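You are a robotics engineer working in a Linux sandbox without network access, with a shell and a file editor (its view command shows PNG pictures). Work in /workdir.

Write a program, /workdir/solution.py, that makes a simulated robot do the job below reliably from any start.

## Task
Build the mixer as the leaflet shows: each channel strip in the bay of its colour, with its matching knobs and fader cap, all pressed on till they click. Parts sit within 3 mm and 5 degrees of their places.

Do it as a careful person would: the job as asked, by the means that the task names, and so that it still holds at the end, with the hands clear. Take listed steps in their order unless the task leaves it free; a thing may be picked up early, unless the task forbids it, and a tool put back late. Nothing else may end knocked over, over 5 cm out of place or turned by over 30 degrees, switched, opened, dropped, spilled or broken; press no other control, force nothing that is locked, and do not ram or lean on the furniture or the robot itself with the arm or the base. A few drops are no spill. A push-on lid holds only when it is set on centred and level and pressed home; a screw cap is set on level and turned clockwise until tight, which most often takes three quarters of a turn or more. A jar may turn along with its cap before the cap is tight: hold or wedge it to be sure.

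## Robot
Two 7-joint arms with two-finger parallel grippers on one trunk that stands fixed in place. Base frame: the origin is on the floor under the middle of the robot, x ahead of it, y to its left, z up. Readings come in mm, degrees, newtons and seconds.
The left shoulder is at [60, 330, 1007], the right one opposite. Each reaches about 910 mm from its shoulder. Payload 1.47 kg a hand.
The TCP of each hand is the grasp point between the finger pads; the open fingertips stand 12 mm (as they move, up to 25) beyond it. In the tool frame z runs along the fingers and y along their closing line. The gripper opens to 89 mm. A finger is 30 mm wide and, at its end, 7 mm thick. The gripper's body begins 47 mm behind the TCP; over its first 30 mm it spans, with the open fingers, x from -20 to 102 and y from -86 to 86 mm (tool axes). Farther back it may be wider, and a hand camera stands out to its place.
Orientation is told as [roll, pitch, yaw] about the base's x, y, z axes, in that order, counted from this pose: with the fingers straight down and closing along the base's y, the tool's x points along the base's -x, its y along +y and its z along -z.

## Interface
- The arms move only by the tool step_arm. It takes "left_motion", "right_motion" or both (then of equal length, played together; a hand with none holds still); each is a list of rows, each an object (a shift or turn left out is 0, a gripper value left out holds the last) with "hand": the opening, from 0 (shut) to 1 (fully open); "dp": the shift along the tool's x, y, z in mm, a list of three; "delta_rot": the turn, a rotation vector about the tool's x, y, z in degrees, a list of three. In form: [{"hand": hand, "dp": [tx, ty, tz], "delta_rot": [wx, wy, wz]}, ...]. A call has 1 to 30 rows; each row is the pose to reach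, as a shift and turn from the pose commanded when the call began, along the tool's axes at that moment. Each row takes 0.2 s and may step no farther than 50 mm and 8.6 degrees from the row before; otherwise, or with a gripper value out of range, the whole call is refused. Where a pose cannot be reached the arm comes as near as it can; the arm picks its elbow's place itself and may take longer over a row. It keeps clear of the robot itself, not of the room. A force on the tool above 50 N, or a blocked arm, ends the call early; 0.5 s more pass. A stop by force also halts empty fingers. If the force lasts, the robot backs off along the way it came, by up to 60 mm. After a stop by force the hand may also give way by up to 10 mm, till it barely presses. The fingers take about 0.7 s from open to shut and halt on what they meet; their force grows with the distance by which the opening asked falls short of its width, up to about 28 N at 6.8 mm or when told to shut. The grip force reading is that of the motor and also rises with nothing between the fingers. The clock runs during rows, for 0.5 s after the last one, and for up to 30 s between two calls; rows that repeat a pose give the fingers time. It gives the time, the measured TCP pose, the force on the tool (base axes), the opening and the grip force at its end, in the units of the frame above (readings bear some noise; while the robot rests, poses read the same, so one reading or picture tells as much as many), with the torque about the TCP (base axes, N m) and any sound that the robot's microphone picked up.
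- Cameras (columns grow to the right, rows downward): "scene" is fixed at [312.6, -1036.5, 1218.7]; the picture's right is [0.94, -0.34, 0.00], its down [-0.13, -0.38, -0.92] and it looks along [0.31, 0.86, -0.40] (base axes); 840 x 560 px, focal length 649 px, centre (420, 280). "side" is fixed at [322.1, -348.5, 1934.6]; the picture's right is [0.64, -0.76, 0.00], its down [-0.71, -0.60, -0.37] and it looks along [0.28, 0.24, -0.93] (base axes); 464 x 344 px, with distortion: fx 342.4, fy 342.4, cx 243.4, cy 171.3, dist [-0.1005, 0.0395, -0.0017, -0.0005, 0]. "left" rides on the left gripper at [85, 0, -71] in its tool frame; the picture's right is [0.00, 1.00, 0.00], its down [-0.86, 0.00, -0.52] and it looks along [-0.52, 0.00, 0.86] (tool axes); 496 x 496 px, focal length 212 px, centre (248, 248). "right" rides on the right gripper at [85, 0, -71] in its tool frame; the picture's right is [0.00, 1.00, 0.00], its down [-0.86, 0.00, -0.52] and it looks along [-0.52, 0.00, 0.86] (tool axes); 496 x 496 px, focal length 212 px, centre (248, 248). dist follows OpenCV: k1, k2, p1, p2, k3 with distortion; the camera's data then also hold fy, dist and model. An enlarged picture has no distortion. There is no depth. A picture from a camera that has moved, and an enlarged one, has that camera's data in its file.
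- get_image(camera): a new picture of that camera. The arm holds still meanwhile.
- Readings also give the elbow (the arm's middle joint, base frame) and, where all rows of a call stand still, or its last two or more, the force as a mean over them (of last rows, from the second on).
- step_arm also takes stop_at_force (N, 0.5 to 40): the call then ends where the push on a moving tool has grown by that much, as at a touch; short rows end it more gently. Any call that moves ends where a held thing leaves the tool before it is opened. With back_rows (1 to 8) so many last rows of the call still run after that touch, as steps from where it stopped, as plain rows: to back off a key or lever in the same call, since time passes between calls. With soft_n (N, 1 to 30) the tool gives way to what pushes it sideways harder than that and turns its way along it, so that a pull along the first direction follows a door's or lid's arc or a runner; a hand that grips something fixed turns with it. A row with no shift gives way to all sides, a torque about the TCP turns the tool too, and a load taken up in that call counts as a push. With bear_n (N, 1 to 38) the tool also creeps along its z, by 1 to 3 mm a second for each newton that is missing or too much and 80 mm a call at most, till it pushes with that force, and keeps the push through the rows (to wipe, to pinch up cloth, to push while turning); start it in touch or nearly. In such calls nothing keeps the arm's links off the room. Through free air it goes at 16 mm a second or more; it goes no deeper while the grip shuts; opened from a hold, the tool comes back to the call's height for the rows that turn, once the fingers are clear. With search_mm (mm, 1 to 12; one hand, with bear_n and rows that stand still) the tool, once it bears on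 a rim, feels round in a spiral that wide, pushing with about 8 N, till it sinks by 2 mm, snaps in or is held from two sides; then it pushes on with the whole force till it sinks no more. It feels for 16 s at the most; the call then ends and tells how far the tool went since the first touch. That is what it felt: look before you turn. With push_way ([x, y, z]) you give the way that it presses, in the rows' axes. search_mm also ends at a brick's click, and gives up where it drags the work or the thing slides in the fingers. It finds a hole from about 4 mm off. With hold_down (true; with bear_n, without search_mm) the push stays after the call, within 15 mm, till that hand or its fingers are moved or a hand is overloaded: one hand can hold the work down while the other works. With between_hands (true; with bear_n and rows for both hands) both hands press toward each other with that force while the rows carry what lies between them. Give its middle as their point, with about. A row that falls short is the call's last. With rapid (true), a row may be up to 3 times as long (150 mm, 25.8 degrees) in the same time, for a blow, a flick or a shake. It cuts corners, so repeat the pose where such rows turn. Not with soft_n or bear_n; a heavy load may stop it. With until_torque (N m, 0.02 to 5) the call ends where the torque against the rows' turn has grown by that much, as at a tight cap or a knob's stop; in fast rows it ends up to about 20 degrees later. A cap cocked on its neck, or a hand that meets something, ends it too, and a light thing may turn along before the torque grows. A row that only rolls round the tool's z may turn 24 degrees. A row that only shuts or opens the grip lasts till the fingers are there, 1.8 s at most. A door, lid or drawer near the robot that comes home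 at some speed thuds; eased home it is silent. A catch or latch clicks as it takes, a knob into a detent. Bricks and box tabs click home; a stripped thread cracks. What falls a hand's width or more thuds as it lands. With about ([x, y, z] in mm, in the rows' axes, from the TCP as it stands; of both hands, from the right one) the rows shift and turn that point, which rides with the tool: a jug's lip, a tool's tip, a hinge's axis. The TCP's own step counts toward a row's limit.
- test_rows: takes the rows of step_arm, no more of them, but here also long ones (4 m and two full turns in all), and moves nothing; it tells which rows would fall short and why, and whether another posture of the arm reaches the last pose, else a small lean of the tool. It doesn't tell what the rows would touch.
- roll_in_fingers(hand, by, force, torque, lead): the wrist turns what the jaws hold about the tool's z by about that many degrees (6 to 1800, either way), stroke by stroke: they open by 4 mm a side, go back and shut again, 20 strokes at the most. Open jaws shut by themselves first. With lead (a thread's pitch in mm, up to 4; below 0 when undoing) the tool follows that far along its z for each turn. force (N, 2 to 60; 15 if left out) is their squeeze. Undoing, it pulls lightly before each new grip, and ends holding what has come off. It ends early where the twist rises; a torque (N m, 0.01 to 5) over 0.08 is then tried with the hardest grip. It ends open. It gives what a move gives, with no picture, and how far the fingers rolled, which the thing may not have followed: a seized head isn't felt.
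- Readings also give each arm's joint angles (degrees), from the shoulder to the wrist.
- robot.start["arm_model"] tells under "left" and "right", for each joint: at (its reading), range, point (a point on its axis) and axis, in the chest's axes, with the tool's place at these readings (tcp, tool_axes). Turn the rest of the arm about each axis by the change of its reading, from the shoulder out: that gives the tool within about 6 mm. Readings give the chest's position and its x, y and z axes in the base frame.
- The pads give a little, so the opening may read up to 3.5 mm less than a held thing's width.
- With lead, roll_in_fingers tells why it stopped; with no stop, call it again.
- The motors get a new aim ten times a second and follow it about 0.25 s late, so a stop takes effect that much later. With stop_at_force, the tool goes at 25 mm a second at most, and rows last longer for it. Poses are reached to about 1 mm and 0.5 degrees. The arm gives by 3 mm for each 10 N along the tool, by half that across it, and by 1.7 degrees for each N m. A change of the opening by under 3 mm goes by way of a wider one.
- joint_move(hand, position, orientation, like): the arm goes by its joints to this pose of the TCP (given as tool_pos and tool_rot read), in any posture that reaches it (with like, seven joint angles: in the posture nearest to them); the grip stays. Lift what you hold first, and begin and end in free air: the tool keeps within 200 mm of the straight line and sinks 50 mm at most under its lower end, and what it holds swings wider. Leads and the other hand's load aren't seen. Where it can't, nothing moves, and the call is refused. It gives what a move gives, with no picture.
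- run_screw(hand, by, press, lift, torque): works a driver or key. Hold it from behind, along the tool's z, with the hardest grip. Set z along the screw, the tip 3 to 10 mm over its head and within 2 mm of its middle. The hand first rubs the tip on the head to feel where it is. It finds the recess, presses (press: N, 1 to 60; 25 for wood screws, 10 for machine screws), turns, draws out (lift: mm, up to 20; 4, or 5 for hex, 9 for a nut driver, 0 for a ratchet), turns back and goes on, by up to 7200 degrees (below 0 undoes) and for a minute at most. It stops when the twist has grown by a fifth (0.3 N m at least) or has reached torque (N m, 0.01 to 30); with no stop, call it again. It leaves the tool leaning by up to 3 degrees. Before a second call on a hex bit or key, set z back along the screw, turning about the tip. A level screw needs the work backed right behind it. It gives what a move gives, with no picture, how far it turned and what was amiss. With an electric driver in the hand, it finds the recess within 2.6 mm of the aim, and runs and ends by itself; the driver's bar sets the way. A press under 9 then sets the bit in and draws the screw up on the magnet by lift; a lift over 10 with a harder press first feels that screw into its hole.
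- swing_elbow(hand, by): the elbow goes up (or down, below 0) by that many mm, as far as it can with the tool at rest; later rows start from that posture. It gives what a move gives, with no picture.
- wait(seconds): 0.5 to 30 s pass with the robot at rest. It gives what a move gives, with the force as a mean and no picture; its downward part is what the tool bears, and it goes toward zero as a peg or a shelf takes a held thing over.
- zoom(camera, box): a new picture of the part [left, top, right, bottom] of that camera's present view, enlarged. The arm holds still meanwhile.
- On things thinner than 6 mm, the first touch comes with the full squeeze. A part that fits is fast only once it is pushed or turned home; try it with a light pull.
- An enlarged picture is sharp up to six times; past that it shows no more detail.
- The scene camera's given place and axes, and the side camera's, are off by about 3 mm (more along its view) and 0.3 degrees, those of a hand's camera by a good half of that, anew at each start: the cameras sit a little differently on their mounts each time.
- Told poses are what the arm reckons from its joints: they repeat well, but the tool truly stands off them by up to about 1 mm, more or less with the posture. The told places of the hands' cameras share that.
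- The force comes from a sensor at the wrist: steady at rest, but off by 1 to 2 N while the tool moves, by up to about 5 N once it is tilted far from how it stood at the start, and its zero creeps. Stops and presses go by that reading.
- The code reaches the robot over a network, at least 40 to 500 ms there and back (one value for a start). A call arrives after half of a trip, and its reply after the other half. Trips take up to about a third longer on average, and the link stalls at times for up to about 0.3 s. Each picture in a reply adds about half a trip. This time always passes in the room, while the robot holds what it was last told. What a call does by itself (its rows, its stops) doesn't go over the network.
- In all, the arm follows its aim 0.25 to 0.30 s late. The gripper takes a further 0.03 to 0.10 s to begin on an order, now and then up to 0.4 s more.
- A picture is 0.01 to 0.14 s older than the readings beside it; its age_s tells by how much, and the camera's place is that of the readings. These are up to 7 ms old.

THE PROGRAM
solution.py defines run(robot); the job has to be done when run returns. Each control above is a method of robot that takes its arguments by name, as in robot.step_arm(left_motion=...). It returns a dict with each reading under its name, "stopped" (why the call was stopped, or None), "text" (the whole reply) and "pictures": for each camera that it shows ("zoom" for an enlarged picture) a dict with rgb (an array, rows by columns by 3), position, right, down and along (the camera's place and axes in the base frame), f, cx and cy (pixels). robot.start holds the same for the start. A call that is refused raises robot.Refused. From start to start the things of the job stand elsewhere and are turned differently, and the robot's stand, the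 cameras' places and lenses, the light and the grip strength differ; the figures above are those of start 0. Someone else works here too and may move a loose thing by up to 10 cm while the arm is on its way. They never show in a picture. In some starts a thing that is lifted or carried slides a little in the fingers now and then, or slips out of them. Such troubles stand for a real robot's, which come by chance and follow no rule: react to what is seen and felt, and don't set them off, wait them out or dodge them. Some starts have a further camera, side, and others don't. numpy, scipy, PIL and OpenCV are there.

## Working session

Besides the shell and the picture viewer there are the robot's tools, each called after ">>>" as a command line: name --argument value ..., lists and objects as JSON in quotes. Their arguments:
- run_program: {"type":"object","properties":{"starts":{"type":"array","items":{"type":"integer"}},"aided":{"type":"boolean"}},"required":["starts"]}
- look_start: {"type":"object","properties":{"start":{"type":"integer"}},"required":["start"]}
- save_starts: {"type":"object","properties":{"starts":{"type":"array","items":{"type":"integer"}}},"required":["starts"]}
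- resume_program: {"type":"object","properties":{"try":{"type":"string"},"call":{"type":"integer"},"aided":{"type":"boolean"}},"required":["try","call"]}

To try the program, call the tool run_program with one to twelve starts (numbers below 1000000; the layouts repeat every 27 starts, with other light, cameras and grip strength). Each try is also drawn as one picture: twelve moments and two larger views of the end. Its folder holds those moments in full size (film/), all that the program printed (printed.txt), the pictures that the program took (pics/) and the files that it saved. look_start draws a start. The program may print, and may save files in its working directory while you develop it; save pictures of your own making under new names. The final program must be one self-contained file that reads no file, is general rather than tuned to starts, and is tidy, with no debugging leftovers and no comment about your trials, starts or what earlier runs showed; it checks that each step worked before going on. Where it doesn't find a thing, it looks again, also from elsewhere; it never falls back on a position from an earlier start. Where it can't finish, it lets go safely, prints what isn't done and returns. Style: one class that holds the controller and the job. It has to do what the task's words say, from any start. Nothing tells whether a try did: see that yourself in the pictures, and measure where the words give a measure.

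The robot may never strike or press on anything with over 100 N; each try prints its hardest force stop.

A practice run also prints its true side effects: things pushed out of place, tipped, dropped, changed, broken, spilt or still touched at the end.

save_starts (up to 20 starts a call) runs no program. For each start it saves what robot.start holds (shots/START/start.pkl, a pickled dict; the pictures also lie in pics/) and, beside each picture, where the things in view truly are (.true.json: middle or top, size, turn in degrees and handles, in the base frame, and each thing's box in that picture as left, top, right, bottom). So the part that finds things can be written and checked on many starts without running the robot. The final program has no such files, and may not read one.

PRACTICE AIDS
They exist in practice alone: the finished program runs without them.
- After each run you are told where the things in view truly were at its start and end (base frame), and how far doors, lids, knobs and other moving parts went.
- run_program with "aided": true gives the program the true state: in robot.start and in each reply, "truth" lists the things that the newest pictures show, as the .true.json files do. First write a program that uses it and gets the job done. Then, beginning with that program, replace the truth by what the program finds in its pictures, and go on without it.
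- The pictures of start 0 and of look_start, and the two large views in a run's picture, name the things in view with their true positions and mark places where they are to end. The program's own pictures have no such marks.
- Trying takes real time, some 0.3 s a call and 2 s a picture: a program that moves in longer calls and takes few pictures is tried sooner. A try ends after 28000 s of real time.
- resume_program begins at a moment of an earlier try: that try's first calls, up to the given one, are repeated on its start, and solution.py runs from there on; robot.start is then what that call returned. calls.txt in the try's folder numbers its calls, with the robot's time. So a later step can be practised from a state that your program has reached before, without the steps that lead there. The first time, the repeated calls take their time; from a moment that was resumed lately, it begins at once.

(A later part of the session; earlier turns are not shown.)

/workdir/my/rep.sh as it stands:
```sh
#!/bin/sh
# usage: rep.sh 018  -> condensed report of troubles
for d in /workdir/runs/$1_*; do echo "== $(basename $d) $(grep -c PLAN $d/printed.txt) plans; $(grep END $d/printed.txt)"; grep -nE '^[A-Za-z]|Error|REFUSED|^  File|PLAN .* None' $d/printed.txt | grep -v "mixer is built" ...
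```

>>> run_program --starts '[270,271,275,277,289,293]'

```text
start 270: the program ran to its end; ended at 1259 s after 745 calls; force stops 0; side effects: none; picture: runs/018_start270/film.png
truly, at the start (base frame, mm): channel strip middle [629.0, 207.0, 793.0], turned -91.0 degrees; mixer knob middle [503.0, -516.0, 768.0], turned 104.0 degrees; mixer knob middle [606.0, -62.0, 768.0], turned -47.0 degrees; fader cap middle [662.0, -409.0, 774.0], turned 37.0 degrees; channel strip middle [652.0, 479.0, 789.0], turned 47.0 degrees; mixer knob middle [684.0, -323.0, 776.0], turned -26.0 degrees; mixer knob middle [759.0, -465.0, 768.0], turned 16.0 degrees; fader cap middle [665.0, -629.0, 766.0], turned -114.0 degrees; channel strip middle [628.0, 144.0, 793.0], turned -91.0 degrees; mixer knob middle [586.0, -449.0, 776.0], turned -137.0 degrees; mixer knob middle [529.0, -95.0, 768.0], turned -107.0 degrees; fader cap middle [611.0, -399.0, 774.0], turned 25.0 degrees; channel strip middle [632.0, 333.0, 793.0], turned -91.0 degrees; mixer knob middle [535.0, -445.0, 768.0], turned -86.0 degrees; mixer knob middle [580.0, -219.0, 768.0], turned 140.0 degrees; fader cap middle [658.0, -257.0, 774.0], turned -122.0 degrees
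truly, at the end (base frame, mm): channel strip middle [740.0, 34.0, 793.0], turned -90.0 degrees; mixer knob middle [761.0, 34.0, 814.0], turned -92.0 degrees; mixer knob middle [798.0, 34.0, 814.0], turned -92.0 degrees; fader cap middle [700.0, 34.0, 814.0], turned 90.0 degrees; channel strip middle [740.0, -8.0, 793.0], turned -90.0 degrees; mixer knob middle [798.0, -8.0, 814.0], turned -92.0 degrees; mixer knob middle [761.0, -8.0, 814.0], turned -91.0 degrees; fader cap middle [700.0, -8.0, 814.0], turned -90.0 degrees; channel strip middle [740.0, -50.0, 793.0], turned -90.0 degrees; mixer knob middle [761.0, -50.0, 815.0], turned -89.0 degrees; mixer knob middle [798.0, -50.0, 815.0], turned -92.0 degrees; fader cap middle [700.0, -50.0, 815.0], turned 90.0 degrees; channel strip middle [740.0, -92.0, 793.0], turned -90.0 degrees; mixer knob middle [761.0, -92.0, 815.0], turned -92.0 degrees; mixer knob middle [798.0, -92.0, 815.0], turned -87.0 degrees; fader cap middle [700.0, -92.0, 815.0], turned -90.0 degrees
 0.3 -0.6] [ 0.  0. -0.] at [731.3 -50.6  41.5]
[697]    move press_on err [-0.3  0.  -0.2] F [1.8, -0.9, 1.5]
[698]    move press_on err [-0.4  0.2 -0.2] F [1.5, -0.9, 1.2]
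[699]    step_arm stopped in row 11 (right hand): TOUCH |  F [1.5, -1.0, 1.9] w 14.1
[699]    move press err [-0.1  0.7  9.7] F [1.5, -1.0, 1.9]
[700]    step_arm stopped in row 9 (right hand): TOUCH | heard: snap F [2.4, -0.8, 1.4] w 14.1
[700]    move press err [-0.1  0.5 19.1] F [2.4, -0.8, 1.4]
[702] PLAN blue fader cap t 1183.8 right [ 656.9 -258.    14.9] h-32 t30 open 26 sw 0 -> SEAT h-0 t30 cost 0.0
[706]    fit pick_up q0.72 s15 d [0.3 0.  0.3] [-0.1 -0.  -0.2] at [ 657.2 -258.    15.2]
[714]    fit measure_held q0.62 s6 d [-0.9  0.1 -1.2] [-0.  -0.1 -0.1] at [ 698.6 -134.6   80.3]
[714]    fit measure_held q0.66 s8 d [-3.8  0.  -3.8] [ -0.5 -14.2  -0.5] at [ 696.6 -134.7   76. ]
[714]    fit sight q0.79 s13 d [-0.1 -0.5  0.7] [-0. -0.  0.] at [731.2 -51.1  42.2]
[716]    move press_on err [-0.1 -0.1  0. ] F [1.7, -0.8, 1.4]
[717]    move press_on err [-0.3  0.2 -0.3] F [1.7, -0.8, 1.3]
[718]    step_arm stopped in row 7 (right hand): TOUCH |  F [1.5, -1.2, 1.7] w 14.1
[718]    move press err [ 0.7 -0.1 16.2] F [1.5, -1.2, 1.7]
[719]    step_arm stopped in row 3 (right hand): it sank and bears again, or is held from two sides; the commanded pose is now the measured one | the right tool went since the first touch: [-1.0, 1.6, -8.7] / heard: snap F [1.0, -0.6, 1.2] w 14.1
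[719]    move press_on err [-1.2  1.5 -9.1] F [1.0, -0.6, 1.2]
[721] PLAN white fader cap t 1217.0 right [ 544.6 -562.5    6.7] h-61 t30 open 26 sw 0 -> SEAT h-0 t30 cost 0.0
[725]    fit pick_up q0.65 s12 d [-0.5 -0.3  0.2] [ 0.1 -0.2  0.2] at [ 544.1 -562.8    6.9]
[734]    fit measure_held q0.63 s8 d [-0.8 -1.4  0.6] [-0.  -0.  -0.9] at [ 697.3 -178.3   81.9]
[734]    fit measure_held q0.64 s8 d [-3.3 -1.2 -0.6] [  0.  -14.6  -0.4] at [ 695.8 -178.1   79.1]
[734]    fit sight q0.88 s11 d [-0.3  0.7 -0.5] [0.  0.  0.1] at [730.9 -50.4  41.7]
[736]    move press_on err [0.2 0.1 0.3] F [1.8, -1.1, 1.2]
[737]    move press_on err [0.2 0.  0.4] F [1.9, -1.1, 1.5]
[738]    step_arm stopped in row 10 (right hand): TOUCH |  F [1.0, -1.7, 3.0] w 14.1
[738]    move press err [ 0.8 -0.3 10.3] F [1.0, -1.7, 3.0]
[739]    step_arm stopped in row 6 (right hand): TOUCH | heard: snap, pop F [1.8, -1.4, 2.3] w 14.1
[739]    move press err [ 0.2  0.  19.8] F [1.8, -1.4, 2.3]
The mixer is built.
[745] END OK t 1258.4 pics 112

start 271: the program ran to its end; ended at 1253 s after 825 calls; force stops 0; side effects: none; picture: runs/018_start271/film.png
truly, at the start (base frame, mm): channel strip middle [690.0, 147.0, 793.0], turned -92.0 degrees; mixer knob middle [758.0, -263.0, 768.0], turned -92.0 degrees; mixer knob middle [631.0, -159.0, 768.0], turned 111.0 degrees; fader cap middle [598.0, -430.0, 771.0], turned 80.0 degrees; channel strip middle [635.0, 367.0, 793.0], turned 77.0 degrees; mixer knob middle [799.0, -527.0, 768.0], turned -174.0 degrees; mixer knob middle [628.0, -486.0, 776.0], turned -147.0 degrees; fader cap middle [646.0, -640.0, 766.0], turned -121.0 degrees; channel strip middle [708.0, 70.0, 793.0], turned 97.0 degrees; mixer knob middle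 [702.0, -619.0, 768.0], turned -61.0 degrees; mixer knob middle [696.0, -520.0, 776.0], turned 119.0 degrees; fader cap middle [583.0, -590.0, 766.0], turned 147.0 degrees; channel strip middle [695.0, 273.0, 793.0], turned -92.0 degrees; mixer knob middle [572.0, -530.0, 768.0], turned 145.0 degrees; mixer knob middle [692.0, -344.0, 776.0], turned -57.0 degrees; fader cap middle [605.0, -19.0, 766.0], turned 130.0 degrees
truly, at the end (base frame, mm): channel strip middle [790.0, -16.0, 793.0], turned -90.0 degrees; mixer knob middle [848.0, -16.0, 815.0], turned -92.0 degrees; mixer knob middle [811.0, -16.0, 815.0], turned -96.0 degrees; fader cap middle [750.0, -16.0, 815.0], turned 89.0 degrees; channel strip middle [791.0, -58.0, 793.0], turned -90.0 degrees; mixer knob middle [812.0, -58.0, 814.0], turned -91.0 degrees; mixer knob middle [849.0, -58.0, 814.0], turned -92.0 degrees; fader cap middle [751.0, -58.0, 814.0], turned -90.0 degrees; channel strip middle [790.0, -100.0, 793.0], turned -90.0 degrees; mixer knob middle [848.0, -100.0, 815.0], turned -92.0 degrees; mixer knob middle [811.0, -100.0, 815.0], turned -90.0 degrees; fader cap middle [750.0, -100.0, 815.0], turned 89.0 degrees; channel strip middle [790.0, -142.0, 793.0], turned -90.0 degrees; mixer knob middle [811.0, -142.0, 815.0], turned -90.0 degrees; mixer knob middle [848.0, -142.0, 815.0], turned -91.0 degrees; fader cap middle [750.0, -142.0, 816.0], turned 90.0 degrees
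[-3.5, -0.8, 2.9]
[768]    fit measure_held q0.53 s5 d [-0.1 -0.1  0. ] [0.  0.  0.1] at [ 750.3 -224.2   82.5]
[768]    fit measure_held q0.61 s8 d [0.  2.7 6. ] [38.7 -0.4 -0.4] at [ 750.4 -220.4   86.7]
[768]    fit sight q0.86 s14 d [ 0.1 -0.1  0.1] [-0.  0. -0.] at [783.  -98.5  42.5]
[770]    move press_on err [-0.  -0.1 -0. ] F [-0.5, -0.6, -0.3]
[771]    move press_on err [-0.  -0.2 -0.1] F [-0.2, -0.1, -0.6]
[772]    step_arm stopped in row 12 (right hand): TOUCH |  F [-1.0, -0.7, 1.2] w 24.0
[772]    move press err [-0.5 -0.3  5.9] F [-1.0, -0.7, 1.2]
[773]    step_arm stopped in row 9 (right hand): TOUCH |  F [-2.3, -0.9, 2.5] w 24.0
[773]    move press err [-0.3 -0.7 14.9] F [-2.3, -0.9, 2.5]
[778]    fit measure_held q0.50 s4 d [-0.1 -0.  -1. ] [-0.1 -0.   0.2] at [ 750.6 -224.6   82. ]
[778]    fit measure_held q0.59 s7 d [-0.1  0.4  7.4] [ 9.5  0.  -0.1] at [ 750.6 -223.1   88.7]
[778]    fit sight q0.80 s12 d [-0.2 -0.  -0.1] [0. 0. 0.] at [782.8 -98.5  42.4]
[780]    move press_on err [ 0.1  0.2 -0.1] F [-0.2, -0.3, -0.6]
[781]    move press_on err [0.  0.2 0.1] F [-0.4, -0.4, -0.4]
[782]    move press err [-0.3 -0.4  4.5] F [-2.6, -0.9, 5.6]
[783]    move press err [ 0.3 -0.4 13.4] F [-9.6, -2.3, 16.6]
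white fader cap: the part does not go into its seat
[792]    step_arm stopped in row 6 (right hand): TOUCH |  F [-0.7, -0.5, 0.1] w 24.0
[792]    move lower err [ 0.3 -0.3  1.3] F [-0.7, -0.5, 0.1]
[800] inspect white [ 642.  -180.7    6.5] q 0.69 cap [ 640.1 -178.8    7.4] [ 2.2 -0.1 59.7]
[800] PLAN white fader cap t 1216.6 right [ 640.1 -178.8    7.4] h60 t30 open 26 sw 0 -> SEAT h-0 t30 cost 0.8
[804]    fit pick_up q0.65 s12 d [0.2 0.4 0.2] [-0.3 -0.  -0.4] at [ 640.2 -178.4    7.5]
[813]    fit measure_held q0.50 s4 d [-1.2  1.1  0.4] [-0.   0.1 -0.6] at [ 749.  -223.2   83.3]
[813]    fit measure_held q0.54 s5 d [-5.6  0.7 -5.4] [ -0.2 -10.4  -0.6] at [ 745.6 -223.6   75.8]
[813]    fit sight q0.90 s12 d [-0.9  0.2 -0.9] [0.  0.  0.2] at [781.9 -98.3  41.5]
[815]    move press_on err [-0.3 -0.1 -0.2] F [-0.7, -0.7, -0.3]
[816]    move press_on err [-0.2 -0.2 -0.4] F [-0.6, -0.4, -0.5]
[817]    step_arm stopped in row 10 (right hand): TOUCH |  F [-1.0, -0.6, 0.7] w 14.1
[817]    move press err [ 0.3  0.1 10.9] F [-1.0, -0.6, 0.7]
[818]    step_arm stopped in row 9 (right hand): TOUCH | heard: snap F [-0.8, -0.9, 0.5] w 14.1
[818]    move press err [ 0.2 -0.3 20.3] F [-0.8, -0.9, 0.5]
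The mixer is built.
[824] END OK t 1253.3 pics 115

start 275: the program ran to its end; ended at 1084 s after 718 calls; force stops 0; side effects: none; picture: runs/018_start275/film.png
truly, at the start (base frame, mm): channel strip middle [642.0, 212.0, 793.0], turned -90.0 degrees; mixer knob middle [529.0, -290.0, 768.0], turned 162.0 degrees; mixer knob middle [608.0, -437.0, 776.0], turned 161.0 degrees; fader cap middle [875.0, -475.0, 766.0], turned -59.0 degrees; channel strip middle [657.0, 453.0, 789.0], turned 88.0 degrees; mixer knob middle [635.0, -517.0, 768.0], turned -56.0 degrees; mixer knob middle [723.0, -528.0, 768.0], turned 163.0 degrees; fader cap middle [829.0, -473.0, 766.0], turned -153.0 degrees; channel strip middle [748.0, 137.0, 792.0], turned -104.0 degrees; mixer knob middle [596.0, -294.0, 776.0], turned 73.0 degrees; mixer knob middle [574.0, -564.0, 768.0], turned -122.0 degrees; fader cap middle [505.0, -372.0, 766.0], turned -1.0 degrees; channel strip middle [642.0, 338.0, 793.0], turned -90.0 degrees; mixer knob middle [537.0, -465.0, 768.0], turned 83.0 degrees; mixer knob middle [539.0, -136.0, 768.0], turned 167.0 degrees; fader cap middle [572.0, -46.0, 766.0], turned 116.0 degrees
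truly, at the end (base frame, mm): channel strip middle [740.0, 34.0, 793.0], turned -90.0 degrees; mixer knob middle [761.0, 34.0, 814.0], turned -92.0 degrees; mixer knob middle [798.0, 34.0, 814.0], turned -89.0 degrees; fader cap middle [700.0, 34.0, 814.0], turned -90.0 degrees; channel strip middle [741.0, -8.0, 793.0], turned -90.0 degrees; mixer knob middle [762.0, -8.0, 814.0], turned -90.0 degrees; mixer knob middle [799.0, -8.0, 814.0], turned -88.0 degrees; fader cap middle [701.0, -8.0, 814.0], turned -90.0 degrees; channel strip middle [740.0, -50.0, 793.0], turned -90.0 degrees; mixer knob middle [761.0, -50.0, 815.0], turned -87.0 degrees; mixer knob middle [798.0, -50.0, 815.0], turned -92.0 degrees; fader cap middle [700.0, -50.0, 815.0], turned 90.0 degrees; channel strip middle [740.0, -92.0, 793.0], turned -90.0 degrees; mixer knob middle [761.0, -92.0, 814.0], turned -91.0 degrees; mixer knob middle [798.0, -92.0, 814.0], turned -88.0 degrees; fader cap middle [700.0, -92.0, 814.0], turned 90.0 degrees
 0.7 -0. ] [ 0.  -0.  -0.3] at [734.1 -48.7  42.4]
[668]    move press_on err [-0.3 -0.  -0.1] F [-0.2, -0.6, 0.0]
[669]    move press_on err [-0.4  0.1  0.1] F [0.0, -0.5, -0.1]
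[670]    step_arm stopped in row 11 (right hand): TOUCH |  F [-0.5, -0.6, 0.9] w 24.1
[670]    move press err [-0.5 -0.2  9.1] F [-0.5, -0.6, 0.9]
[671]    step_arm stopped in row 8 (right hand): TOUCH | heard: snap F [-2.1, 0.1, 1.0] w 24.1
[671]    move press err [-0.8 -0.  19. ] F [-2.1, 0.1, 1.0]
[673] PLAN blue fader cap t 1016.3 right [573.9 -45.3   6.7] h26 t30 open 26 sw 0 -> SEAT h-0 t30 cost 0.0
[678]    fit pick_up q0.62 s10 d [ 0.1 -0.   0.3] [0.1 0.2 0.4] at [574.  -45.3   7. ]
[686]    fit measure_held q0.60 s7 d [-0.4  1.3 -0.9] [-0.1 -0.1 -0.3] at [ 701.4 -131.9   81.8]
[686]    fit measure_held q0.71 s11 d [-5.   1.  -7.5] [  0.5 -11.1  -0.8] at [ 697.7 -132.2   73.5]
[686]    fit sight q0.81 s14 d [ 0.3 -0.1 -0.1] [ 0.  -0.   0.2] at [734.4 -48.8  42.3]
[688]    move press_on err [ 0.4  0.2 -0.2] F [0.7, 0.0, 0.0]
[689]    move press_on err [ 0.5  0.3 -0.4] F [0.5, 0.1, 0.2]
[690]    step_arm stopped in row 11 (right hand): TOUCH |  F [-0.2, 0.0, 0.7] w 13.9
[690]    move press err [-0.3  0.3  8.4] F [-0.2, 0.0, 0.7]
[691]    step_arm stopped in row 8 (right hand): TOUCH | heard: snap, pop F [-0.5, -0.7, 0.8] w 13.9
[691]    move press err [-0.   0.1 18.2] F [-0.5, -0.7, 0.8]
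[693] PLAN white fader cap t 1048.3 right [ 537.1 -227.9    6.5] h-40 t30 open 26 sw 0 -> SEAT h-0 t30 cost 0.0
[697]    fit pick_up q0.60 s10 d [ 1.  -0.2  0.2] [-0.1  0.2 -0.3] at [ 538.1 -228.     6.7]
[706]    fit measure_held q0.50 s4 d [0.5 0.6 1.2] [-0.   0.1  0. ] at [ 702.4 -173.9   83.3]
[706]    fit measure_held q0.61 s5 d [-0.2 -0.   4.6] [ -0.1 -18.2  -0.2] at [ 702.8 -174.5   85. ]
[706]    fit sight q0.81 s11 d [-3.5 -0.1 -0.3] [0.  0.  0.1] at [731. -49.  42.]
[708]    move press_on err [-0.3 -0.2 -0.1] F [0.4, 0.1, 0.0]
[709]    move press_on err [-0.3 -0.3 -0.1] F [0.4, 0.1, 0.0]
[710]    step_arm stopped in row 6 (right hand): TOUCH |  F [0.2, 0.2, 1.0] w 13.9
[710]    move press err [ 0.3  0.3 18.2] F [0.2, 0.2, 1.0]
[711]    step_arm stopped in row 3 (right hand): it sank and bears again, or is held from two sides; the commanded pose is now the measured one | the right tool went since the first touch: [1.9, -0.9, -8.7] / heard: snap F [2.1, 0.7, -0.1] w 13.9
[711]    move press_on err [ 2.6 -0.8 -8.9] F [2.1, 0.7, -0.1]
The mixer is built.
[717] END OK t 1084.1 pics 106

start 277: the program ran to its end; ended at 1960 s after 1315 calls; force stops 0; side effects: fader yellow is still touched; picture: runs/018_start277/film.png
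truly, at the start (base frame, mm): channel strip middle [790.0, 175.0, 793.0], turned -85.0 degrees; mixer knob middle [628.0, -164.0, 768.0], turned 9.0 degrees; mixer knob middle [644.0, -112.0, 768.0], turned -95.0 degrees; fader cap middle [701.0, -476.0, 774.0], turned -75.0 degrees; channel strip middle [630.0, 461.0, 790.0], turned -126.0 degrees; mixer knob middle [760.0, -223.0, 768.0], turned -93.0 degrees; mixer knob middle [591.0, -377.0, 768.0], turned -97.0 degrees; fader cap middle [652.0, -216.0, 766.0], turned 99.0 degrees; channel strip middle [627.0, 12.0, 785.0], turned -162.0 degrees; mixer knob middle [722.0, -206.0, 768.0], turned 14.0 degrees; mixer knob middle [590.0, -104.0, 768.0], turned -103.0 degrees; fader cap middle [590.0, -463.0, 767.0], turned -22.0 degrees; channel strip middle [692.0, 338.0, 793.0], turned -90.0 degrees; mixer knob middle [579.0, -275.0, 768.0], turned 168.0 degrees; mixer knob middle [689.0, -539.0, 768.0], turned 14.0 degrees; fader cap middle [793.0, -294.0, 766.0], turned 61.0 degrees
truly, at the end (base frame, mm): channel strip middle [802.0, 61.0, 793.0], turned -95.0 degrees; mixer knob middle [823.0, 59.0, 815.0], turned -96.0 degrees; mixer knob middle [860.0, 56.0, 815.0], turned -93.0 degrees; fader cap middle [799.0, -67.0, 828.0], turned -5.0 degrees; channel strip middle [798.0, 19.0, 793.0], turned -95.0 degrees; mixer knob middle [856.0, 15.0, 814.0], turned -95.0 degrees; mixer knob middle [819.0, 18.0, 814.0], turned -94.0 degrees; fader cap middle [752.0, 34.0, 842.0], turned 90.0 degrees; channel strip middle [795.0, -22.0, 793.0], turned -95.0 degrees; mixer knob middle [816.0, -24.0, 815.0], turned -94.0 degrees; mixer knob middle [853.0, -27.0, 815.0], turned -97.0 degrees; fader cap middle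 [590.0, -463.0, 767.0], turned -22.0 degrees; channel strip middle [789.0, -64.0, 811.0], turned -95.0 degrees; mixer knob middle [579.0, -275.0, 768.0], turned 168.0 degrees; mixer knob middle [689.0, -539.0, 768.0], turned 14.0 degrees; fader cap middle [793.0, -294.0, 766.0], turned 61.0 degrees
ne
[1279] PLAN red fader cap t 1899.3 None
[1279] PLAN yellow fader cap t 1899.3 right [ 653.9 -215.2    6.2] h9 t30 open 26 sw 0 -> SEAT h0 t30 cost 0.9
[1283]    fit pick_up q0.71 s15 d [-0.2  0.2  0.3] [-0.3  0.1 -0.5] at [ 653.7 -215.     6.4]
yellow fader cap: the right arm did not get there
[1293]    step_arm stopped in row 8 (right hand): TOUCH |  F [-0.4, -0.6, 0.2] w 14.0
[1293]    move lower err [0.3 0.1 2.8] F [-0.4, -0.6, 0.2]
[1301] inspect yellow [641.  -46.2   6.5] q 0.85 cap [641.6 -43.9   6.2] [  1.1   0.2 -14. ]
[1301] PLAN yellow fader cap t 1936.8 left [641.6 -43.9   6.2] h-14 t38 open 26 sw 0 -> SEAT h0 t38 cost 1.0
[1307]    fit pick_up q0.72 s15 d [-1.4 -1.7  0.1] [0.6 0.5 0.4] at [640.2 -45.6   6.3]
[1315]    fit measure_held q0.60 s4 d [0.2 0.  1.6] [-0.  -0.1 -0.4] at [752.4  34.3  83.9]
[1315]    fit measure_held q0.57 s5 d [10.7 -0.3  1.3] [  0.3 -19.1   0.3] at [764.1  34.   82. ]
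[1315]    fit sight q0.25 s-5 d [3.  4.9 0. ] [ 0.  -0.   0.1] at [787.9 -44.7  41.9]
Traceback (most recent call last):
  File "solution.py", line 1448, in run
    try: b.run()
         ~~~~~^^
  File "solution.py", line 1376, in run
    self.build()
    ~~~~~~~~~~^^
  File "solution.py", line 1372, in build
    self.install(seat)
    ~~~~~~~~~~~~^^^^^^
  File "solution.py", line 1357, in install
    self.advance(seat, plan)
    ~~~~~~~~~~~~^^^^^^^^^^^^
  File "solution.py", line 1343, in advance
    self.mount(plan.arm, seat)
    ~~~~~~~~~~^^^^^^^^^^^^^^^^
  File "solution.py", line 1297, in mount
    tool, self.clicked = self.sight(arm, seat, offset), False
                         ~~~~~~~~~~^^^^^^^^^^^^^^^^^^^
  File "solution.py", line 1249, in sight
    self.locate_frame([], [arm])
    ~~~~~~~~~~~~~~~~~^^^^^^^^^^^
  File "solution.py", line 1100, in locate_frame
    found = find_frame(views, self.empty_bays())
  File "solution.py", line 566, in find_frame
    labels = [blob for colour in HUES for blob in blobs(views, colour, DECK + 19, (5, 16), (28, 46))]
                                                  ~~~~~^^^^^^^^^^^^^^^^^^^^^^^^^^^^^^^^^^^^^^^^^^^^^
  File "solution.py", line 357, in blobs
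    total, seen = votes(views, [likeness(view, colour) for view in views], height)
                  ~~~~~^^^^^^^^^^^^^^^^^^^^^^^^^^^^^^^^^^^^^^^^^^^^^^^^^^^^^^^^^^^
  File "solution.py", line 352, in votes
    return total[..., 0], total[..., 1]
           ~~~~~^^^^^^^^
TypeError: 'int' object is not subscriptable
[1315] END INCOMPLETE t 1959.5 pics 291

start 289: the program ran to its end; ended at 1511 s after 874 calls; force stops 0; side effects: knob white is still touched; picture: runs/018_start289/film.png
truly, at the start (base frame, mm): channel strip middle [661.0, 191.0, 793.0], turned -91.0 degrees; mixer knob middle [611.0, -157.0, 768.0], turned -89.0 degrees; mixer knob middle [598.0, -385.0, 768.0], turned 92.0 degrees; fader cap middle [615.0, -37.0, 766.0], turned 167.0 degrees; channel strip middle [705.0, 462.0, 779.0], turned -86.0 degrees; mixer knob middle [899.0, -494.0, 768.0], turned 82.0 degrees; mixer knob middle [856.0, -493.0, 768.0], turned -111.0 degrees; fader cap middle [599.0, -338.0, 767.0], turned 177.0 degrees; channel strip middle [660.0, 128.0, 793.0], turned -91.0 degrees; mixer knob middle [756.0, -199.0, 768.0], turned -48.0 degrees; mixer knob middle [665.0, -343.0, 776.0], turned 134.0 degrees; fader cap middle [661.0, -557.0, 766.0], turned -157.0 degrees; channel strip middle [664.0, 317.0, 793.0], turned -91.0 degrees; mixer knob middle [769.0, -533.0, 768.0], turned -168.0 degrees; mixer knob middle [650.0, -75.0, 768.0], turned 180.0 degrees; fader cap middle [565.0, -360.0, 766.0], turned -152.0 degrees
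truly, at the end (base frame, mm): channel strip middle [795.0, -47.0, 793.0], turned -67.0 degrees; mixer knob middle [848.0, -25.0, 815.0], turned -65.0 degrees; mixer knob middle [814.0, -39.0, 815.0], turned -63.0 degrees; fader cap middle [615.0, -37.0, 766.0], turned 167.0 degrees; channel strip middle [811.0, -86.0, 793.0], turned -67.0 degrees; mixer knob middle [830.0, -78.0, 815.0], turned -65.0 degrees; mixer knob middle [865.0, -64.0, 815.0], turned -69.0 degrees; fader cap middle [599.0, -338.0, 767.0], turned 177.0 degrees; channel strip middle [827.0, -125.0, 793.0], turned -67.0 degrees; mixer knob middle [847.0, -117.0, 815.0], turned -64.0 degrees; mixer knob middle [881.0, -102.0, 815.0], turned -62.0 degrees; fader cap middle [661.0, -557.0, 766.0], turned -157.0 degrees; channel strip middle [784.0, -185.0, 829.0], turned -52.0 degrees; mixer knob middle [769.0, -533.0, 768.0], turned -168.0 degrees; mixer knob middle [650.0, -75.0, 768.0], turned 180.0 degrees; fader cap middle [565.0, -360.0, 766.0], turned -152.0 degrees
-> SEAT h29 t38 cost 1.0
[839]    fit pick_up q0.65 s16 d [0.6 3.4 0. ] [-0.1 -0.3  0.1] at [657.3  30.7   8.6]
white front knob: the right arm did not get there
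[849]    joint_move  | heard: pop F [0.0, 3.2, 16.4] w 15.0
[852]    step_arm stopped in row 6 (right hand): TOUCH |  F [-1.1, 0.0, 0.5] w 15.0
[852]    move lower err [-0.3 -0.5  5.3] F [-1.1, 0.0, 0.5]
[861] inspect white [ 680.1 -191.2    8.5] q 0.79 knob [ 681.  -184.7    8.4] [ 0.2 -0.3 49.1]
[861] PLAN white front knob t 1487.6 right [ 681.  -184.7    8.4] h49 t45 open 28 sw 0 -> SEAT h-1 t45 cost 1.2
[865]    fit pick_up q0.69 s16 d [-0.1 -0.3 -0.1] [-0.5 -0.5  0.5] at [ 680.9 -184.9    8.3]
[873]    move fly err [ 2.  -0.6  6.2] F [2.1, -0.5, 5.3]
[874]    fit measure_held q0.59 s9 d [-1.2  2.  -1. ] [-0.1 -0.1  0.3] at [ 810.8 -168.6   89. ]
[874]    fit measure_held q0.59 s9 d [-3.   1.9  1.4] [ -0.5 -18.4   0.8] at [ 810.5 -168.8   89.9]
[874]    fit sight q0.17 s-10 d [-0.3 -4.   0.1] [-0.  -0.   0.4] at [782.1 -47.9  41.8]
Traceback (most recent call last):
  File "solution.py", line 1448, in run
    try: b.run()
         ~~~~~^^
  File "solution.py", line 1376, in run
    self.build()
    ~~~~~~~~~~^^
  File "solution.py", line 1372, in build
    self.install(seat)
    ~~~~~~~~~~~~^^^^^^
  File "solution.py", line 1357, in install
    self.advance(seat, plan)
    ~~~~~~~~~~~~^^^^^^^^^^^^
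  File "solution.py", line 1343, in advance
    self.mount(plan.arm, seat)
    ~~~~~~~~~~^^^^^^^^^^^^^^^^
  File "solution.py", line 1297, in mount
    tool, self.clicked = self.sight(arm, seat, offset), False
                         ~~~~~~~~~~^^^^^^^^^^^^^^^^^^^
  File "solution.py", line 1249, in sight
    self.locate_frame([], [arm])
    ~~~~~~~~~~~~~~~~~^^^^^^^^^^^
  File "solution.py", line 1100, in locate_frame
    found = find_frame(views, self.empty_bays())
  File "solution.py", line 566, in find_frame
    labels = [blob for colour in HUES for blob in blobs(views, colour, DECK + 19, (5, 16), (28, 46))]
                                                  ~~~~~^^^^^^^^^^^^^^^^^^^^^^^^^^^^^^^^^^^^^^^^^^^^^
  File "solution.py", line 357, in blobs
    total, seen = votes(views, [likeness(view, colour) for view in views], height)
                  ~~~~~^^^^^^^^^^^^^^^^^^^^^^^^^^^^^^^^^^^^^^^^^^^^^^^^^^^^^^^^^^^
  File "solution.py", line 352, in votes
    return total[..., 0], total[..., 1]
           ~~~~~^^^^^^^^
TypeError: 'int' object is not subscriptable
[874] END INCOMPLETE t 1510.5 pics 162

start 293: the program ran to its end; ended at 1457 s after 908 calls; force stops 0; side effects: none; picture: runs/018_start293/film.png
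truly, at the start (base frame, mm): channel strip middle [673.0, 212.0, 793.0], turned -88.0 degrees; mixer knob middle [791.0, -287.0, 768.0], turned 8.0 degrees; mixer knob middle [564.0, -331.0, 768.0], turned 65.0 degrees; fader cap middle [622.0, -436.0, 774.0], turned 1.0 degrees; channel strip middle [710.0, 485.0, 785.0], turned 64.0 degrees; mixer knob middle [586.0, -196.0, 768.0], turned 81.0 degrees; mixer knob middle [730.0, -292.0, 776.0], turned 54.0 degrees; fader cap middle [786.0, -446.0, 771.0], turned 98.0 degrees; channel strip middle [614.0, 3.0, 785.0], turned -166.0 degrees; mixer knob middle [747.0, -212.0, 768.0], turned -49.0 degrees; mixer knob middle [797.0, -501.0, 768.0], turned -94.0 degrees; fader cap middle [637.0, -114.0, 766.0], turned -64.0 degrees; channel strip middle [584.0, 395.0, 793.0], turned 10.0 degrees; mixer knob middle [693.0, -540.0, 768.0], turned -12.0 degrees; mixer knob middle [683.0, -603.0, 768.0], turned -101.0 degrees; fader cap middle [693.0, -351.0, 774.0], turned -76.0 degrees
truly, at the end (base frame, mm): channel strip middle [790.0, 34.0, 793.0], turned -90.0 degrees; mixer knob middle [811.0, 34.0, 815.0], turned -88.0 degrees; mixer knob middle [848.0, 34.0, 815.0], turned -89.0 degrees; fader cap middle [750.0, 34.0, 815.0], turned 90.0 degrees; channel strip middle [790.0, -8.0, 793.0], turned -90.0 degrees; mixer knob middle [811.0, -8.0, 815.0], turned -87.0 degrees; mixer knob middle [848.0, -8.0, 815.0], turned -91.0 degrees; fader cap middle [750.0, -8.0, 815.0], turned 90.0 degrees; channel strip middle [790.0, -50.0, 793.0], turned -90.0 degrees; mixer knob middle [848.0, -50.0, 815.0], turned -94.0 degrees; mixer knob middle [811.0, -50.0, 815.0], turned -92.0 degrees; fader cap middle [750.0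, -50.0, 815.0], turned -90.0 degrees; channel strip middle [669.0, -26.0, 785.0], turned -177.0 degrees; mixer knob middle [693.0, -540.0, 768.0], turned -12.0 degrees; mixer knob middle [683.0, -603.0, 768.0], turned -101.0 degrees; fader cap middle [693.0, -351.0, 774.0], turned -76.0 degrees
 F [0.6, -0.8, 0.8]
[843]    step_arm  | right hand out of reach, approached as far as the arm can: row 1 (row 1: joint 6 at its end (1 is at the shoulder); short by 2.0 mm and 4.0 degrees) F [0.7, -0.9, 1.0] w 24.0
[843]    move lower err [-4.1 -3.5 13.4] F [0.7, -0.9, 1.0]
While getting the right hand clear: something is in the way
[844]    move fly err [-5.4 -6.1 11.8] F [0.6, -0.7, 1.0]
[845]    step_arm  | right hand out of reach, approached as far as the arm can: row 1 (row 1: joint 6 at its end (1 is at the shoulder); short by 14.0 mm and 5.0 degrees) F [0.7, -0.9, 0.9] w 24.0
While getting the right hand clear: the right arm did not get there
[846]    step_arm  | right hand out of reach, approached as far as the arm can: row 1 (row 1: joint 6 at its end (1 is at the shoulder); short by 9.0 mm and 6.0 degrees) F [0.7, -1.1, 1.0] w 24.0
While getting the right hand clear: the right arm did not get there
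[847]    step_arm stopped in row 4 (right hand): TOUCH |  F [0.7, -0.7, 1.9] w 24.0
[847]    move lower err [-0.2  0.8 17.5] F [0.7, -0.7, 1.9]
[860] inspect white [ 631.1 -449.5   17.5] q 0.67 cap [ 631.2 -452.7   14.7] [ 90.1   0.  154.5]
[860] PLAN white fader cap t 1381.7 right [ 631.2 -452.7   14.7] h-116 t55 open 36 sw 70 -> [ 649.8 -407.6    8. ] cost 15.0
[864]    fit pick_up q0.74 s13 d [-0.   0.4  0. ] [-0.  -0.   0.2] at [ 631.2 -452.3   14.8]
[875]    step_arm stopped in row 7 (right hand): TOUCH |  F [0.7, -0.9, 1.5] w 24.0
[875]    move lower err [-0.2 -0.   1.8] F [0.7, -0.9, 1.5]
[884] inspect white [ 649.8 -407.6   14.5] q 0.64 cap [ 650.4 -408.2   14.9] [ 5.7 -1.5 31.2]
[884] PLAN white fader cap t 1419.2 right [ 650.4 -408.2   14.9] h31 t31 open 26 sw 0 -> SEAT h0 t30 cost 0.0
[888]    fit pick_up q0.58 s9 d [-0.1 -0.1  0.1] [-0.3  0.3 -0.8] at [ 650.3 -408.3   15. ]
[898]    fit measure_held q0.57 s6 d [ 0.8 -1.1  1.5] [ 0.   0.1 -0.6] at [ 751.  -178.4   82.5]
[898]    fit measure_held q0.68 s10 d [-3.2 -0.8 -4.4] [ -0.2 -11.9  -0.9] at [ 748.  -178.    74.9]
[898]    fit sight q0.85 s12 d [ 0.3  0.4 -0.6] [ 0.   0.  -0.2] at [782.4 -50.8  41. ]
[900]    move press_on err [ 0.3 -0.2  0. ] F [1.5, -1.5, 0.2]
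[901]    move press_on err [-0.1 -0.1  0.1] F [1.4, -1.3, 0.3]
[902]    step_arm stopped in row 10 (right hand): TOUCH | heard: snap F [2.3, -1.0, 0.2] w 14.4
[902]    move press err [ 0.6  0.3 10.6] F [2.3, -1.0, 0.2]
Not done: blue strip, blue rear knob, blue front knob, blue fader cap.
[908] END INCOMPLETE t 1457.2 pics 127
```

```bash
cd /workdir; my/rep.sh 018 14 130; ls runs/018_start270 runs/018_start270/film
```

```text
== 018_start270 25 plans; [745] END OK t 1258.4 pics 112
32:yellow strip: the part is not in the fingers as it should be
== 018_start271 25 plans; [824] END OK t 1253.3 pics 115
65:blue strip: the left arm did not get there
87:[414] REFUSED joint_move it found no way there; nothing moved
224:blue fader cap: the part does not go into its seat
265:white fader cap: the part does not go into its seat
== 018_start275 23 plans; [717] END OK t 1084.1 pics 106
32:yellow strip: the part is no longer where it was
123:[485] REFUSED joint_move it found no way there; nothing moved
== 018_start277 24 plans; [1315] END INCOMPLETE t 1959.5 pics 291
50:white strip: the left arm did not get there
80:blue strip: the strip does not go home
99:blue strip: the strip does not go home
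104:blue strip: the right arm did not get there
107:blue strip: the left arm did not get there
109:blue strip: the left arm did not get there
123:blue strip: the right arm did not get there
133:[715] PLAN blue strip t 1044.8 None
136:[807] PLAN blue strip t 1173.7 None
177:red front knob: the part is not seen in the fingers
226:red fader cap: the part is not in the fingers as it should be
243:[1279] PLAN red fader cap t 1899.3 None
246:yellow fader cap: the right arm did not get there
255:Traceback (most recent call last):
== 018_start289 22 plans; [874] END INCOMPLETE t 1510.5 pics 162
71:blue strip: the strip does not go home
85:blue strip: the strip does not go home
89:[460] PLAN blue strip t 778.4 None
92:[552] PLAN blue strip t 924.6 None
146:red front knob: something is in the way
149:While getting the right hand clear: something is in the way
152:While getting the right hand clear: the right arm did not get there
155:While getting the right hand clear: the spot is not free
198:white front knob: the right arm did not get there
209:Traceback (most recent call last):
210:  File "solution.py", line 1448, in run
213:  File "solution.py", line 1376, in run
216:  File "solution.py", line 1372, in build
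219:  File "solution.py", line 1357, in install
== 018_start293 30 plans; [908] END INCOMPLETE t 1457.2 pics 127
52:white strip: the left arm did not get there
80:blue strip: the part does not go into its seat
82:While getting the left hand clear: the left arm did not get there
84:While getting the left hand clear: the left arm did not get there
92:While getting the left hand clear: the left arm did not get there
101:blue strip: the left arm did not get there
105:[423] PLAN blue strip t 643.2 None
106:[423] PLAN blue strip t 643.2 None
239:white fader cap: the part is not in the fingers as it should be
247:While getting the right hand clear: something is in the way
250:While getting the right hand clear: the right arm did not get there
252:While getting the right hand clear: the right arm did not get there
270:Not done: blue strip, blue rear knob, blue front knob, blue fader cap.
runs/018_start270:
calls.txt
dev.pkl
film
film.png
pics
printed.txt
solution.py

runs/018_start270/film:
00_0s.png
01_37s.png
02_86s.png
03_125s.png
04_202s.png
05_288s.png
06_445s.png
07_613s.png
08_757s.png
09_886s.png
10_1089s.png
11_1259s.png
```

View /workdir/runs/018_start270/film.png

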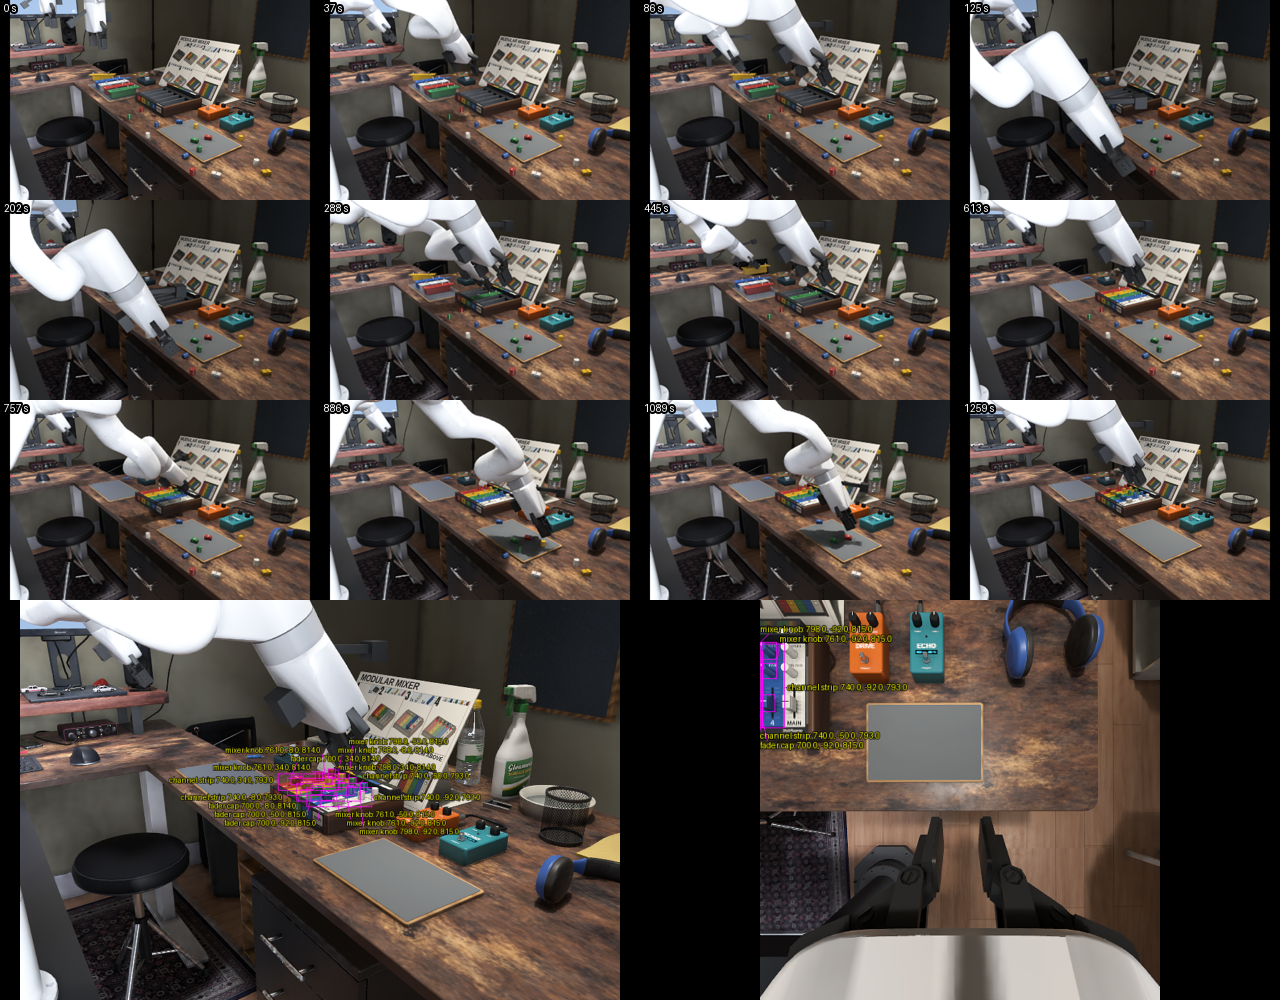

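```bash
cd /workdir && for d in runs/018_*; do echo $d $(ls $d/pics | wc -l) $(stat -c %y $d/solution.py | cut -c12-19) $(stat -c %y $d/dev.pkl | cut -c12-19) $(stat -c %y $d/film.png | cut -c12-19); done; ls runs/018_start270/pics | head -8; ls -l --time-style=full-iso runs/018_start270/pics | sed -n '2p;50p;100p;200p' | cut -c25-; awk '{print $4}' runs/018_start270/calls.txt | sort | uniq -c; du -sh runs; df -h /workdir | tail -1; sed -n 40,134p runs/018_start277/printed.txt | grep -v "fit measure_held" | cut -c1-190
```

```text
runs/018_start270 232 17:39:05 18:24:14 00:00:00
runs/018_start271 238 17:39:50 18:24:04 00:00:00
runs/018_start275 220 17:39:05 18:18:52 00:00:00
runs/018_start277 590 17:39:53 18:42:32 00:00:00
runs/018_start289 332 17:39:06 18:32:03 00:00:00
runs/018_start293 262 17:39:03 18:31:27 00:00:00
000_left.json
000_left.png
000_right.json
000_right.png
000_scene.json
000_scene.png
000_side.json
000_side.png
    194 1970-01-01 00:00:00.000000000 +0000 000_left.json
    196 1970-01-01 00:00:00.000000000 +0000 084_zoom.json
    199 1970-01-01 00:00:00.000000000 +0000 173_zoom.json
    201 1970-01-01 00:00:00.000000000 +0000 636_zoom.json
     15 get_image
    177 joint_move
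    456 step_arm
     97 zoom
1005M	runs
/dev/vda        252G  2.7G   79G   4% /
[238] PLAN red strip t 351.0 left [790.6 174.7  24.6] h5 t38 open 53 sw 0 -> SEAT h-0 t38 cost 0.2
[242]    fit pick_up q0.92 s41 d [ 0.4  0.2 -0.8] [ 0.1 -0.3 -0.1] at [791.  174.9  23.8]
[250]    fit sight q0.77 s41 d [ 0.2 -0.  -0. ] [-0.   0.   0.1] at [782.8 -50.3  41.4]
[258]    step_arm stopped in row 14 (left hand): TOUCH | heard: snap F [-0.6, 0.1, 1.2] w 18.4
[258]    move press err [ 1.1 -0.7  9.1] F [-0.6, 0.1, 1.2]
[259] PLAN white strip t 382.5 left [692.7 274.9  24.9] h0 t60 open 53 sw 0 -> SEAT h0 t60 cost 4.7
[263]    fit pick_up q0.94 s33 d [ 0.2  0.1 -0.3] [ 0.2  0.  -0. ] at [692.8 275.   24.6]
[273]    step_arm  | left hand out of reach, approached as far as the arm can: row 1 (row 1: the arm is stretched; short by 23.0 mm and 0.0 degrees) F [-0.4, 0.0, -1.6] w 40.8
white strip: the left arm did not get there
[277]    step_arm stopped in row 7 (left hand): TOUCH |  F [-0.3, -0.2, 0.7] w 40.8
[277]    move lower err [ 0.4 -0.4  2.4] F [-0.3, -0.2, 0.7]
[288] inspect white [644.9  -6.   17. ] q 0.79 strip [645.3  -5.8  16.6] [ -0.2   0.  -73.8]
[288] PLAN white strip t 429.0 right [645.3  -5.8  16.6] h-74 t15 open 53 sw 0 -> SEAT h0 t15 cost 2.9
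[294]    fit pick_up q0.88 s38 d [ 1.6  0.6 -0.4] [ 0.3 -0.1 -0. ] at [646.8  -5.2  16.2]
[303]    fit sight q0.80 s48 d [ 0.7  1.9 -0. ] [ 0.   0.  -0.1] at [783.6 -48.4  41.3]
[311]    step_arm stopped in row 14 (right hand): TOUCH | heard: snap F [-0.5, -0.7, 0.8] w 18.4
[311]    move press err [0.3 0.2 8.4] F [-0.5, -0.7, 0.8]
[312] PLAN blue strip t 470.6 left [692.5 337.7  24.8] h0 t45 open 53 sw 0 -> SEAT h-0 t45 cost 1.4
[319]    fit pick_up q0.93 s36 d [ 0.2  0.2 -0.4] [ 0.  -0.2  0. ] at [692.7 338.   24.4]
[330]    fit sight q0.72 s34 d [-2.7 -3.1  2.8] [ 0. -0.  0.] at [780.9 -51.5  44.2]
[333]    step_arm stopped in row 5 (left hand): TOUCH |  F [-1.0, 2.0, -1.4] w 40.8
[333]    move lower err [ 0.4  0.7 12.6] F [-1.0, 2.0, -1.4]
[337]    fit sight q0.73 s36 d [-0.2 -0.2  0.6] [0.  0.  0.2] at [780.7 -51.8  44.7]
[345]    step_arm stopped in row 8 (left hand): TOUCH |  F [0.1, 0.1, 1.5] w 18.4
[345]    move press err [ 0.4 -0.8 24.4] F [0.1, 0.1, 1.5]
[347]    step_arm  | left hand out of reach, approached as far as the arm can: row 5 (row 5: the arm is stretched; short by 11.0 mm and 0.0 degrees) F [-0.3, 0.1, 1.1] w 18.4
[347]    move lower err [-9.9  1.1  4.2] F [-0.3, 0.1, 1.1]
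[348]    step_arm stopped in row 17 (left hand): TOUCH |  F [-0.6, 0.2, 1.9] w 18.4
[348]    move press err [-9.5 -0.2 24.5] F [-0.6, 0.2, 1.9]
[350]    move lower err [2.3 1.  5.4] F [3.8, -0.2, 5.2]
[351]    step_arm stopped in row 8 (left hand): TOUCH |  F [1.4, 0.6, 2.6] w 18.4
[351]    move press err [ 1.6  1.  38.6] F [1.4, 0.6, 2.6]
blue strip: the strip does not go home
[359] inspect blue [788.2 -93.8  27.7] q 0.66 strip [782.2 -92.2  44. ] [ 0.8 13.4  0.4]
[359] PLAN blue strip t 546.0 right [782.2 -92.2  44. ] h0 t32 open 53 sw 0 -> SEAT h0 t45 cost 0.4
[365]    fit pick_up q0.78 s29 d [ 1.2  1.3 -0.4] [-0.3 -0.2 -0.2] at [783.4 -90.9  43.6]
[373]    fit sight q0.67 s31 d [ 2.3  2.7 -1.7] [ 0.   0.  -0.2] at [783.  -49.   43.1]
[376]    step_arm stopped in row 7 (right hand): TOUCH |  F [0.2, -0.7, -1.8] w 40.8
[376]    move lower err [ 4.  -0.4  5.6] F [0.2, -0.7, -1.8]
[381]    fit sight q0.66 s30 d [-0.9 -1.4  1.7] [ 0. -0. -0.] at [782.2 -50.4  44.7]
[389]    step_arm stopped in row 6 (right hand): TOUCH |  F [0.3, -0.1, 0.6] w 18.4
[389]    move press err [ 1.  -0.7 23.2] F [0.3, -0.1, 0.6]
[392]    step_arm stopped in row 16 (right hand): TOUCH |  F [1.2, -0.5, 1.4] w 18.4
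[392]    move press err [ 1.1  0.4 21.1] F [1.2, -0.5, 1.4]
[394]    move lower err [ 1.8 -0.3  4.8] F [2.9, -0.8, 4.6]
[395]    step_arm stopped in row 8 (right hand): TOUCH |  F [-0.6, -0.9, 2.0] w 18.4
[395]    move press err [ 1.5  0.1 37.9] F [-0.6, -0.9, 2.0]
blue strip: the strip does not go home
[403] inspect blue [789.5 -92.5  27.7] q 0.50 None
[418] inspect green [909.9 -50.8  14. ] q 0.44 None
[424] inspect green [912.8  42.8  14. ] q 0.29 None
[427]    step_arm  | right hand out of reach, approached as far as the arm can: row 1 (row 1: the arm is stretched; short by 16.0 mm and 0.0 degrees) F [0.3, -0.6, -0.3] w 18.4
blue strip: the right arm did not get there
[452] inspect green [931.6  -0.6  14. ] q 0.41 None
[455]    step_arm  | left hand out of reach, approached as far as the arm can: row 1 (row 1: the arm is stretched; short by 25.0 mm and 0.0 degrees) F [-0.4, -0.1, 0.5] w 18.4
blue strip: the left arm did not get there
[476]    step_arm  | left hand out of reach, approached as far as the arm can: row 1 (row 1: the arm is stretched; short by 40.0 mm and 1.0 degrees) F [-0.2, -0.1, 0.4] w 18.4
blue strip: the left arm did not get there
[501] inspect green [ 834.2 -359.5   14. ] q 0.23 None
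[507] inspect green [922.9  50.2  14. ] q 0.44 None
[513] inspect green [ 923.2 -355.2   14. ] q 0.23 None
[519] inspect green [ 922.9 -146.6   14. ] q 0.32 None
[525] inspect green [923.  -48.5  14. ] q 0.42 None
[531] inspect green [923.2   0.7  14. ] q 0.30 None
[558] inspect blue [ 874.6 -560.7   24. ] q 0.17 None
[564] inspect green [ 593.1 -459.1   14. ] q 0.53 None
[570] inspect green [940.5  21.3  14. ] q 0.28 None
[576] inspect green [914.   50.4  14. ] q 0.32 None
[578]    step_arm  | right hand out of reach, approached as far as the arm can: row 1 (row 1: the arm is stretched; short by 12.0 mm and 0.0 degrees) F [0.3, -1.2, -0.1] w 18.4
[578]    move swing err [-7.7  8.  -0.1] F [0.3, -1.2, -0.1]
[579]    step_arm  | right hand out of reach, approached as far as the arm can: row 1 (row 1: the arm is stretched; short by 9.0 mm and 0.0 degrees) F [0.4, -1.3, 0.0] w 18.4
blue strip: the right arm did not get there
[606] inspect green [ 834.7 -365.4   14. ] q 0.21 None
[612] inspect green [ 917.4 -108.8   14. ] q 0.33 None
[618] inspect green [934.7 -85.1  14. ] q 0.33 None
[624] inspect green [935. -36.  14.] q 0.34 None
[630] inspect green [935.  14.  14.] q 0.33 None
[636] inspect green [ 936.2 -134.4   14. ] q 0.35 None
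[663] inspect blue [ 875.1 -562.5   24. ] q 0.19 None
[669] inspect green [ 593.1 -458.8   14. ] q 0.64 cap [ 592.4 -461.9    6.3] [  89.5   -0.2 -112.4]
[715] inspect blue [ 875.6 -560.5   24. ] q 0.17 None
[715] PLAN blue strip t 1044.8 None
[761] inspect blue [ 875.5 -562.5   24. ] q 0.17 None
```

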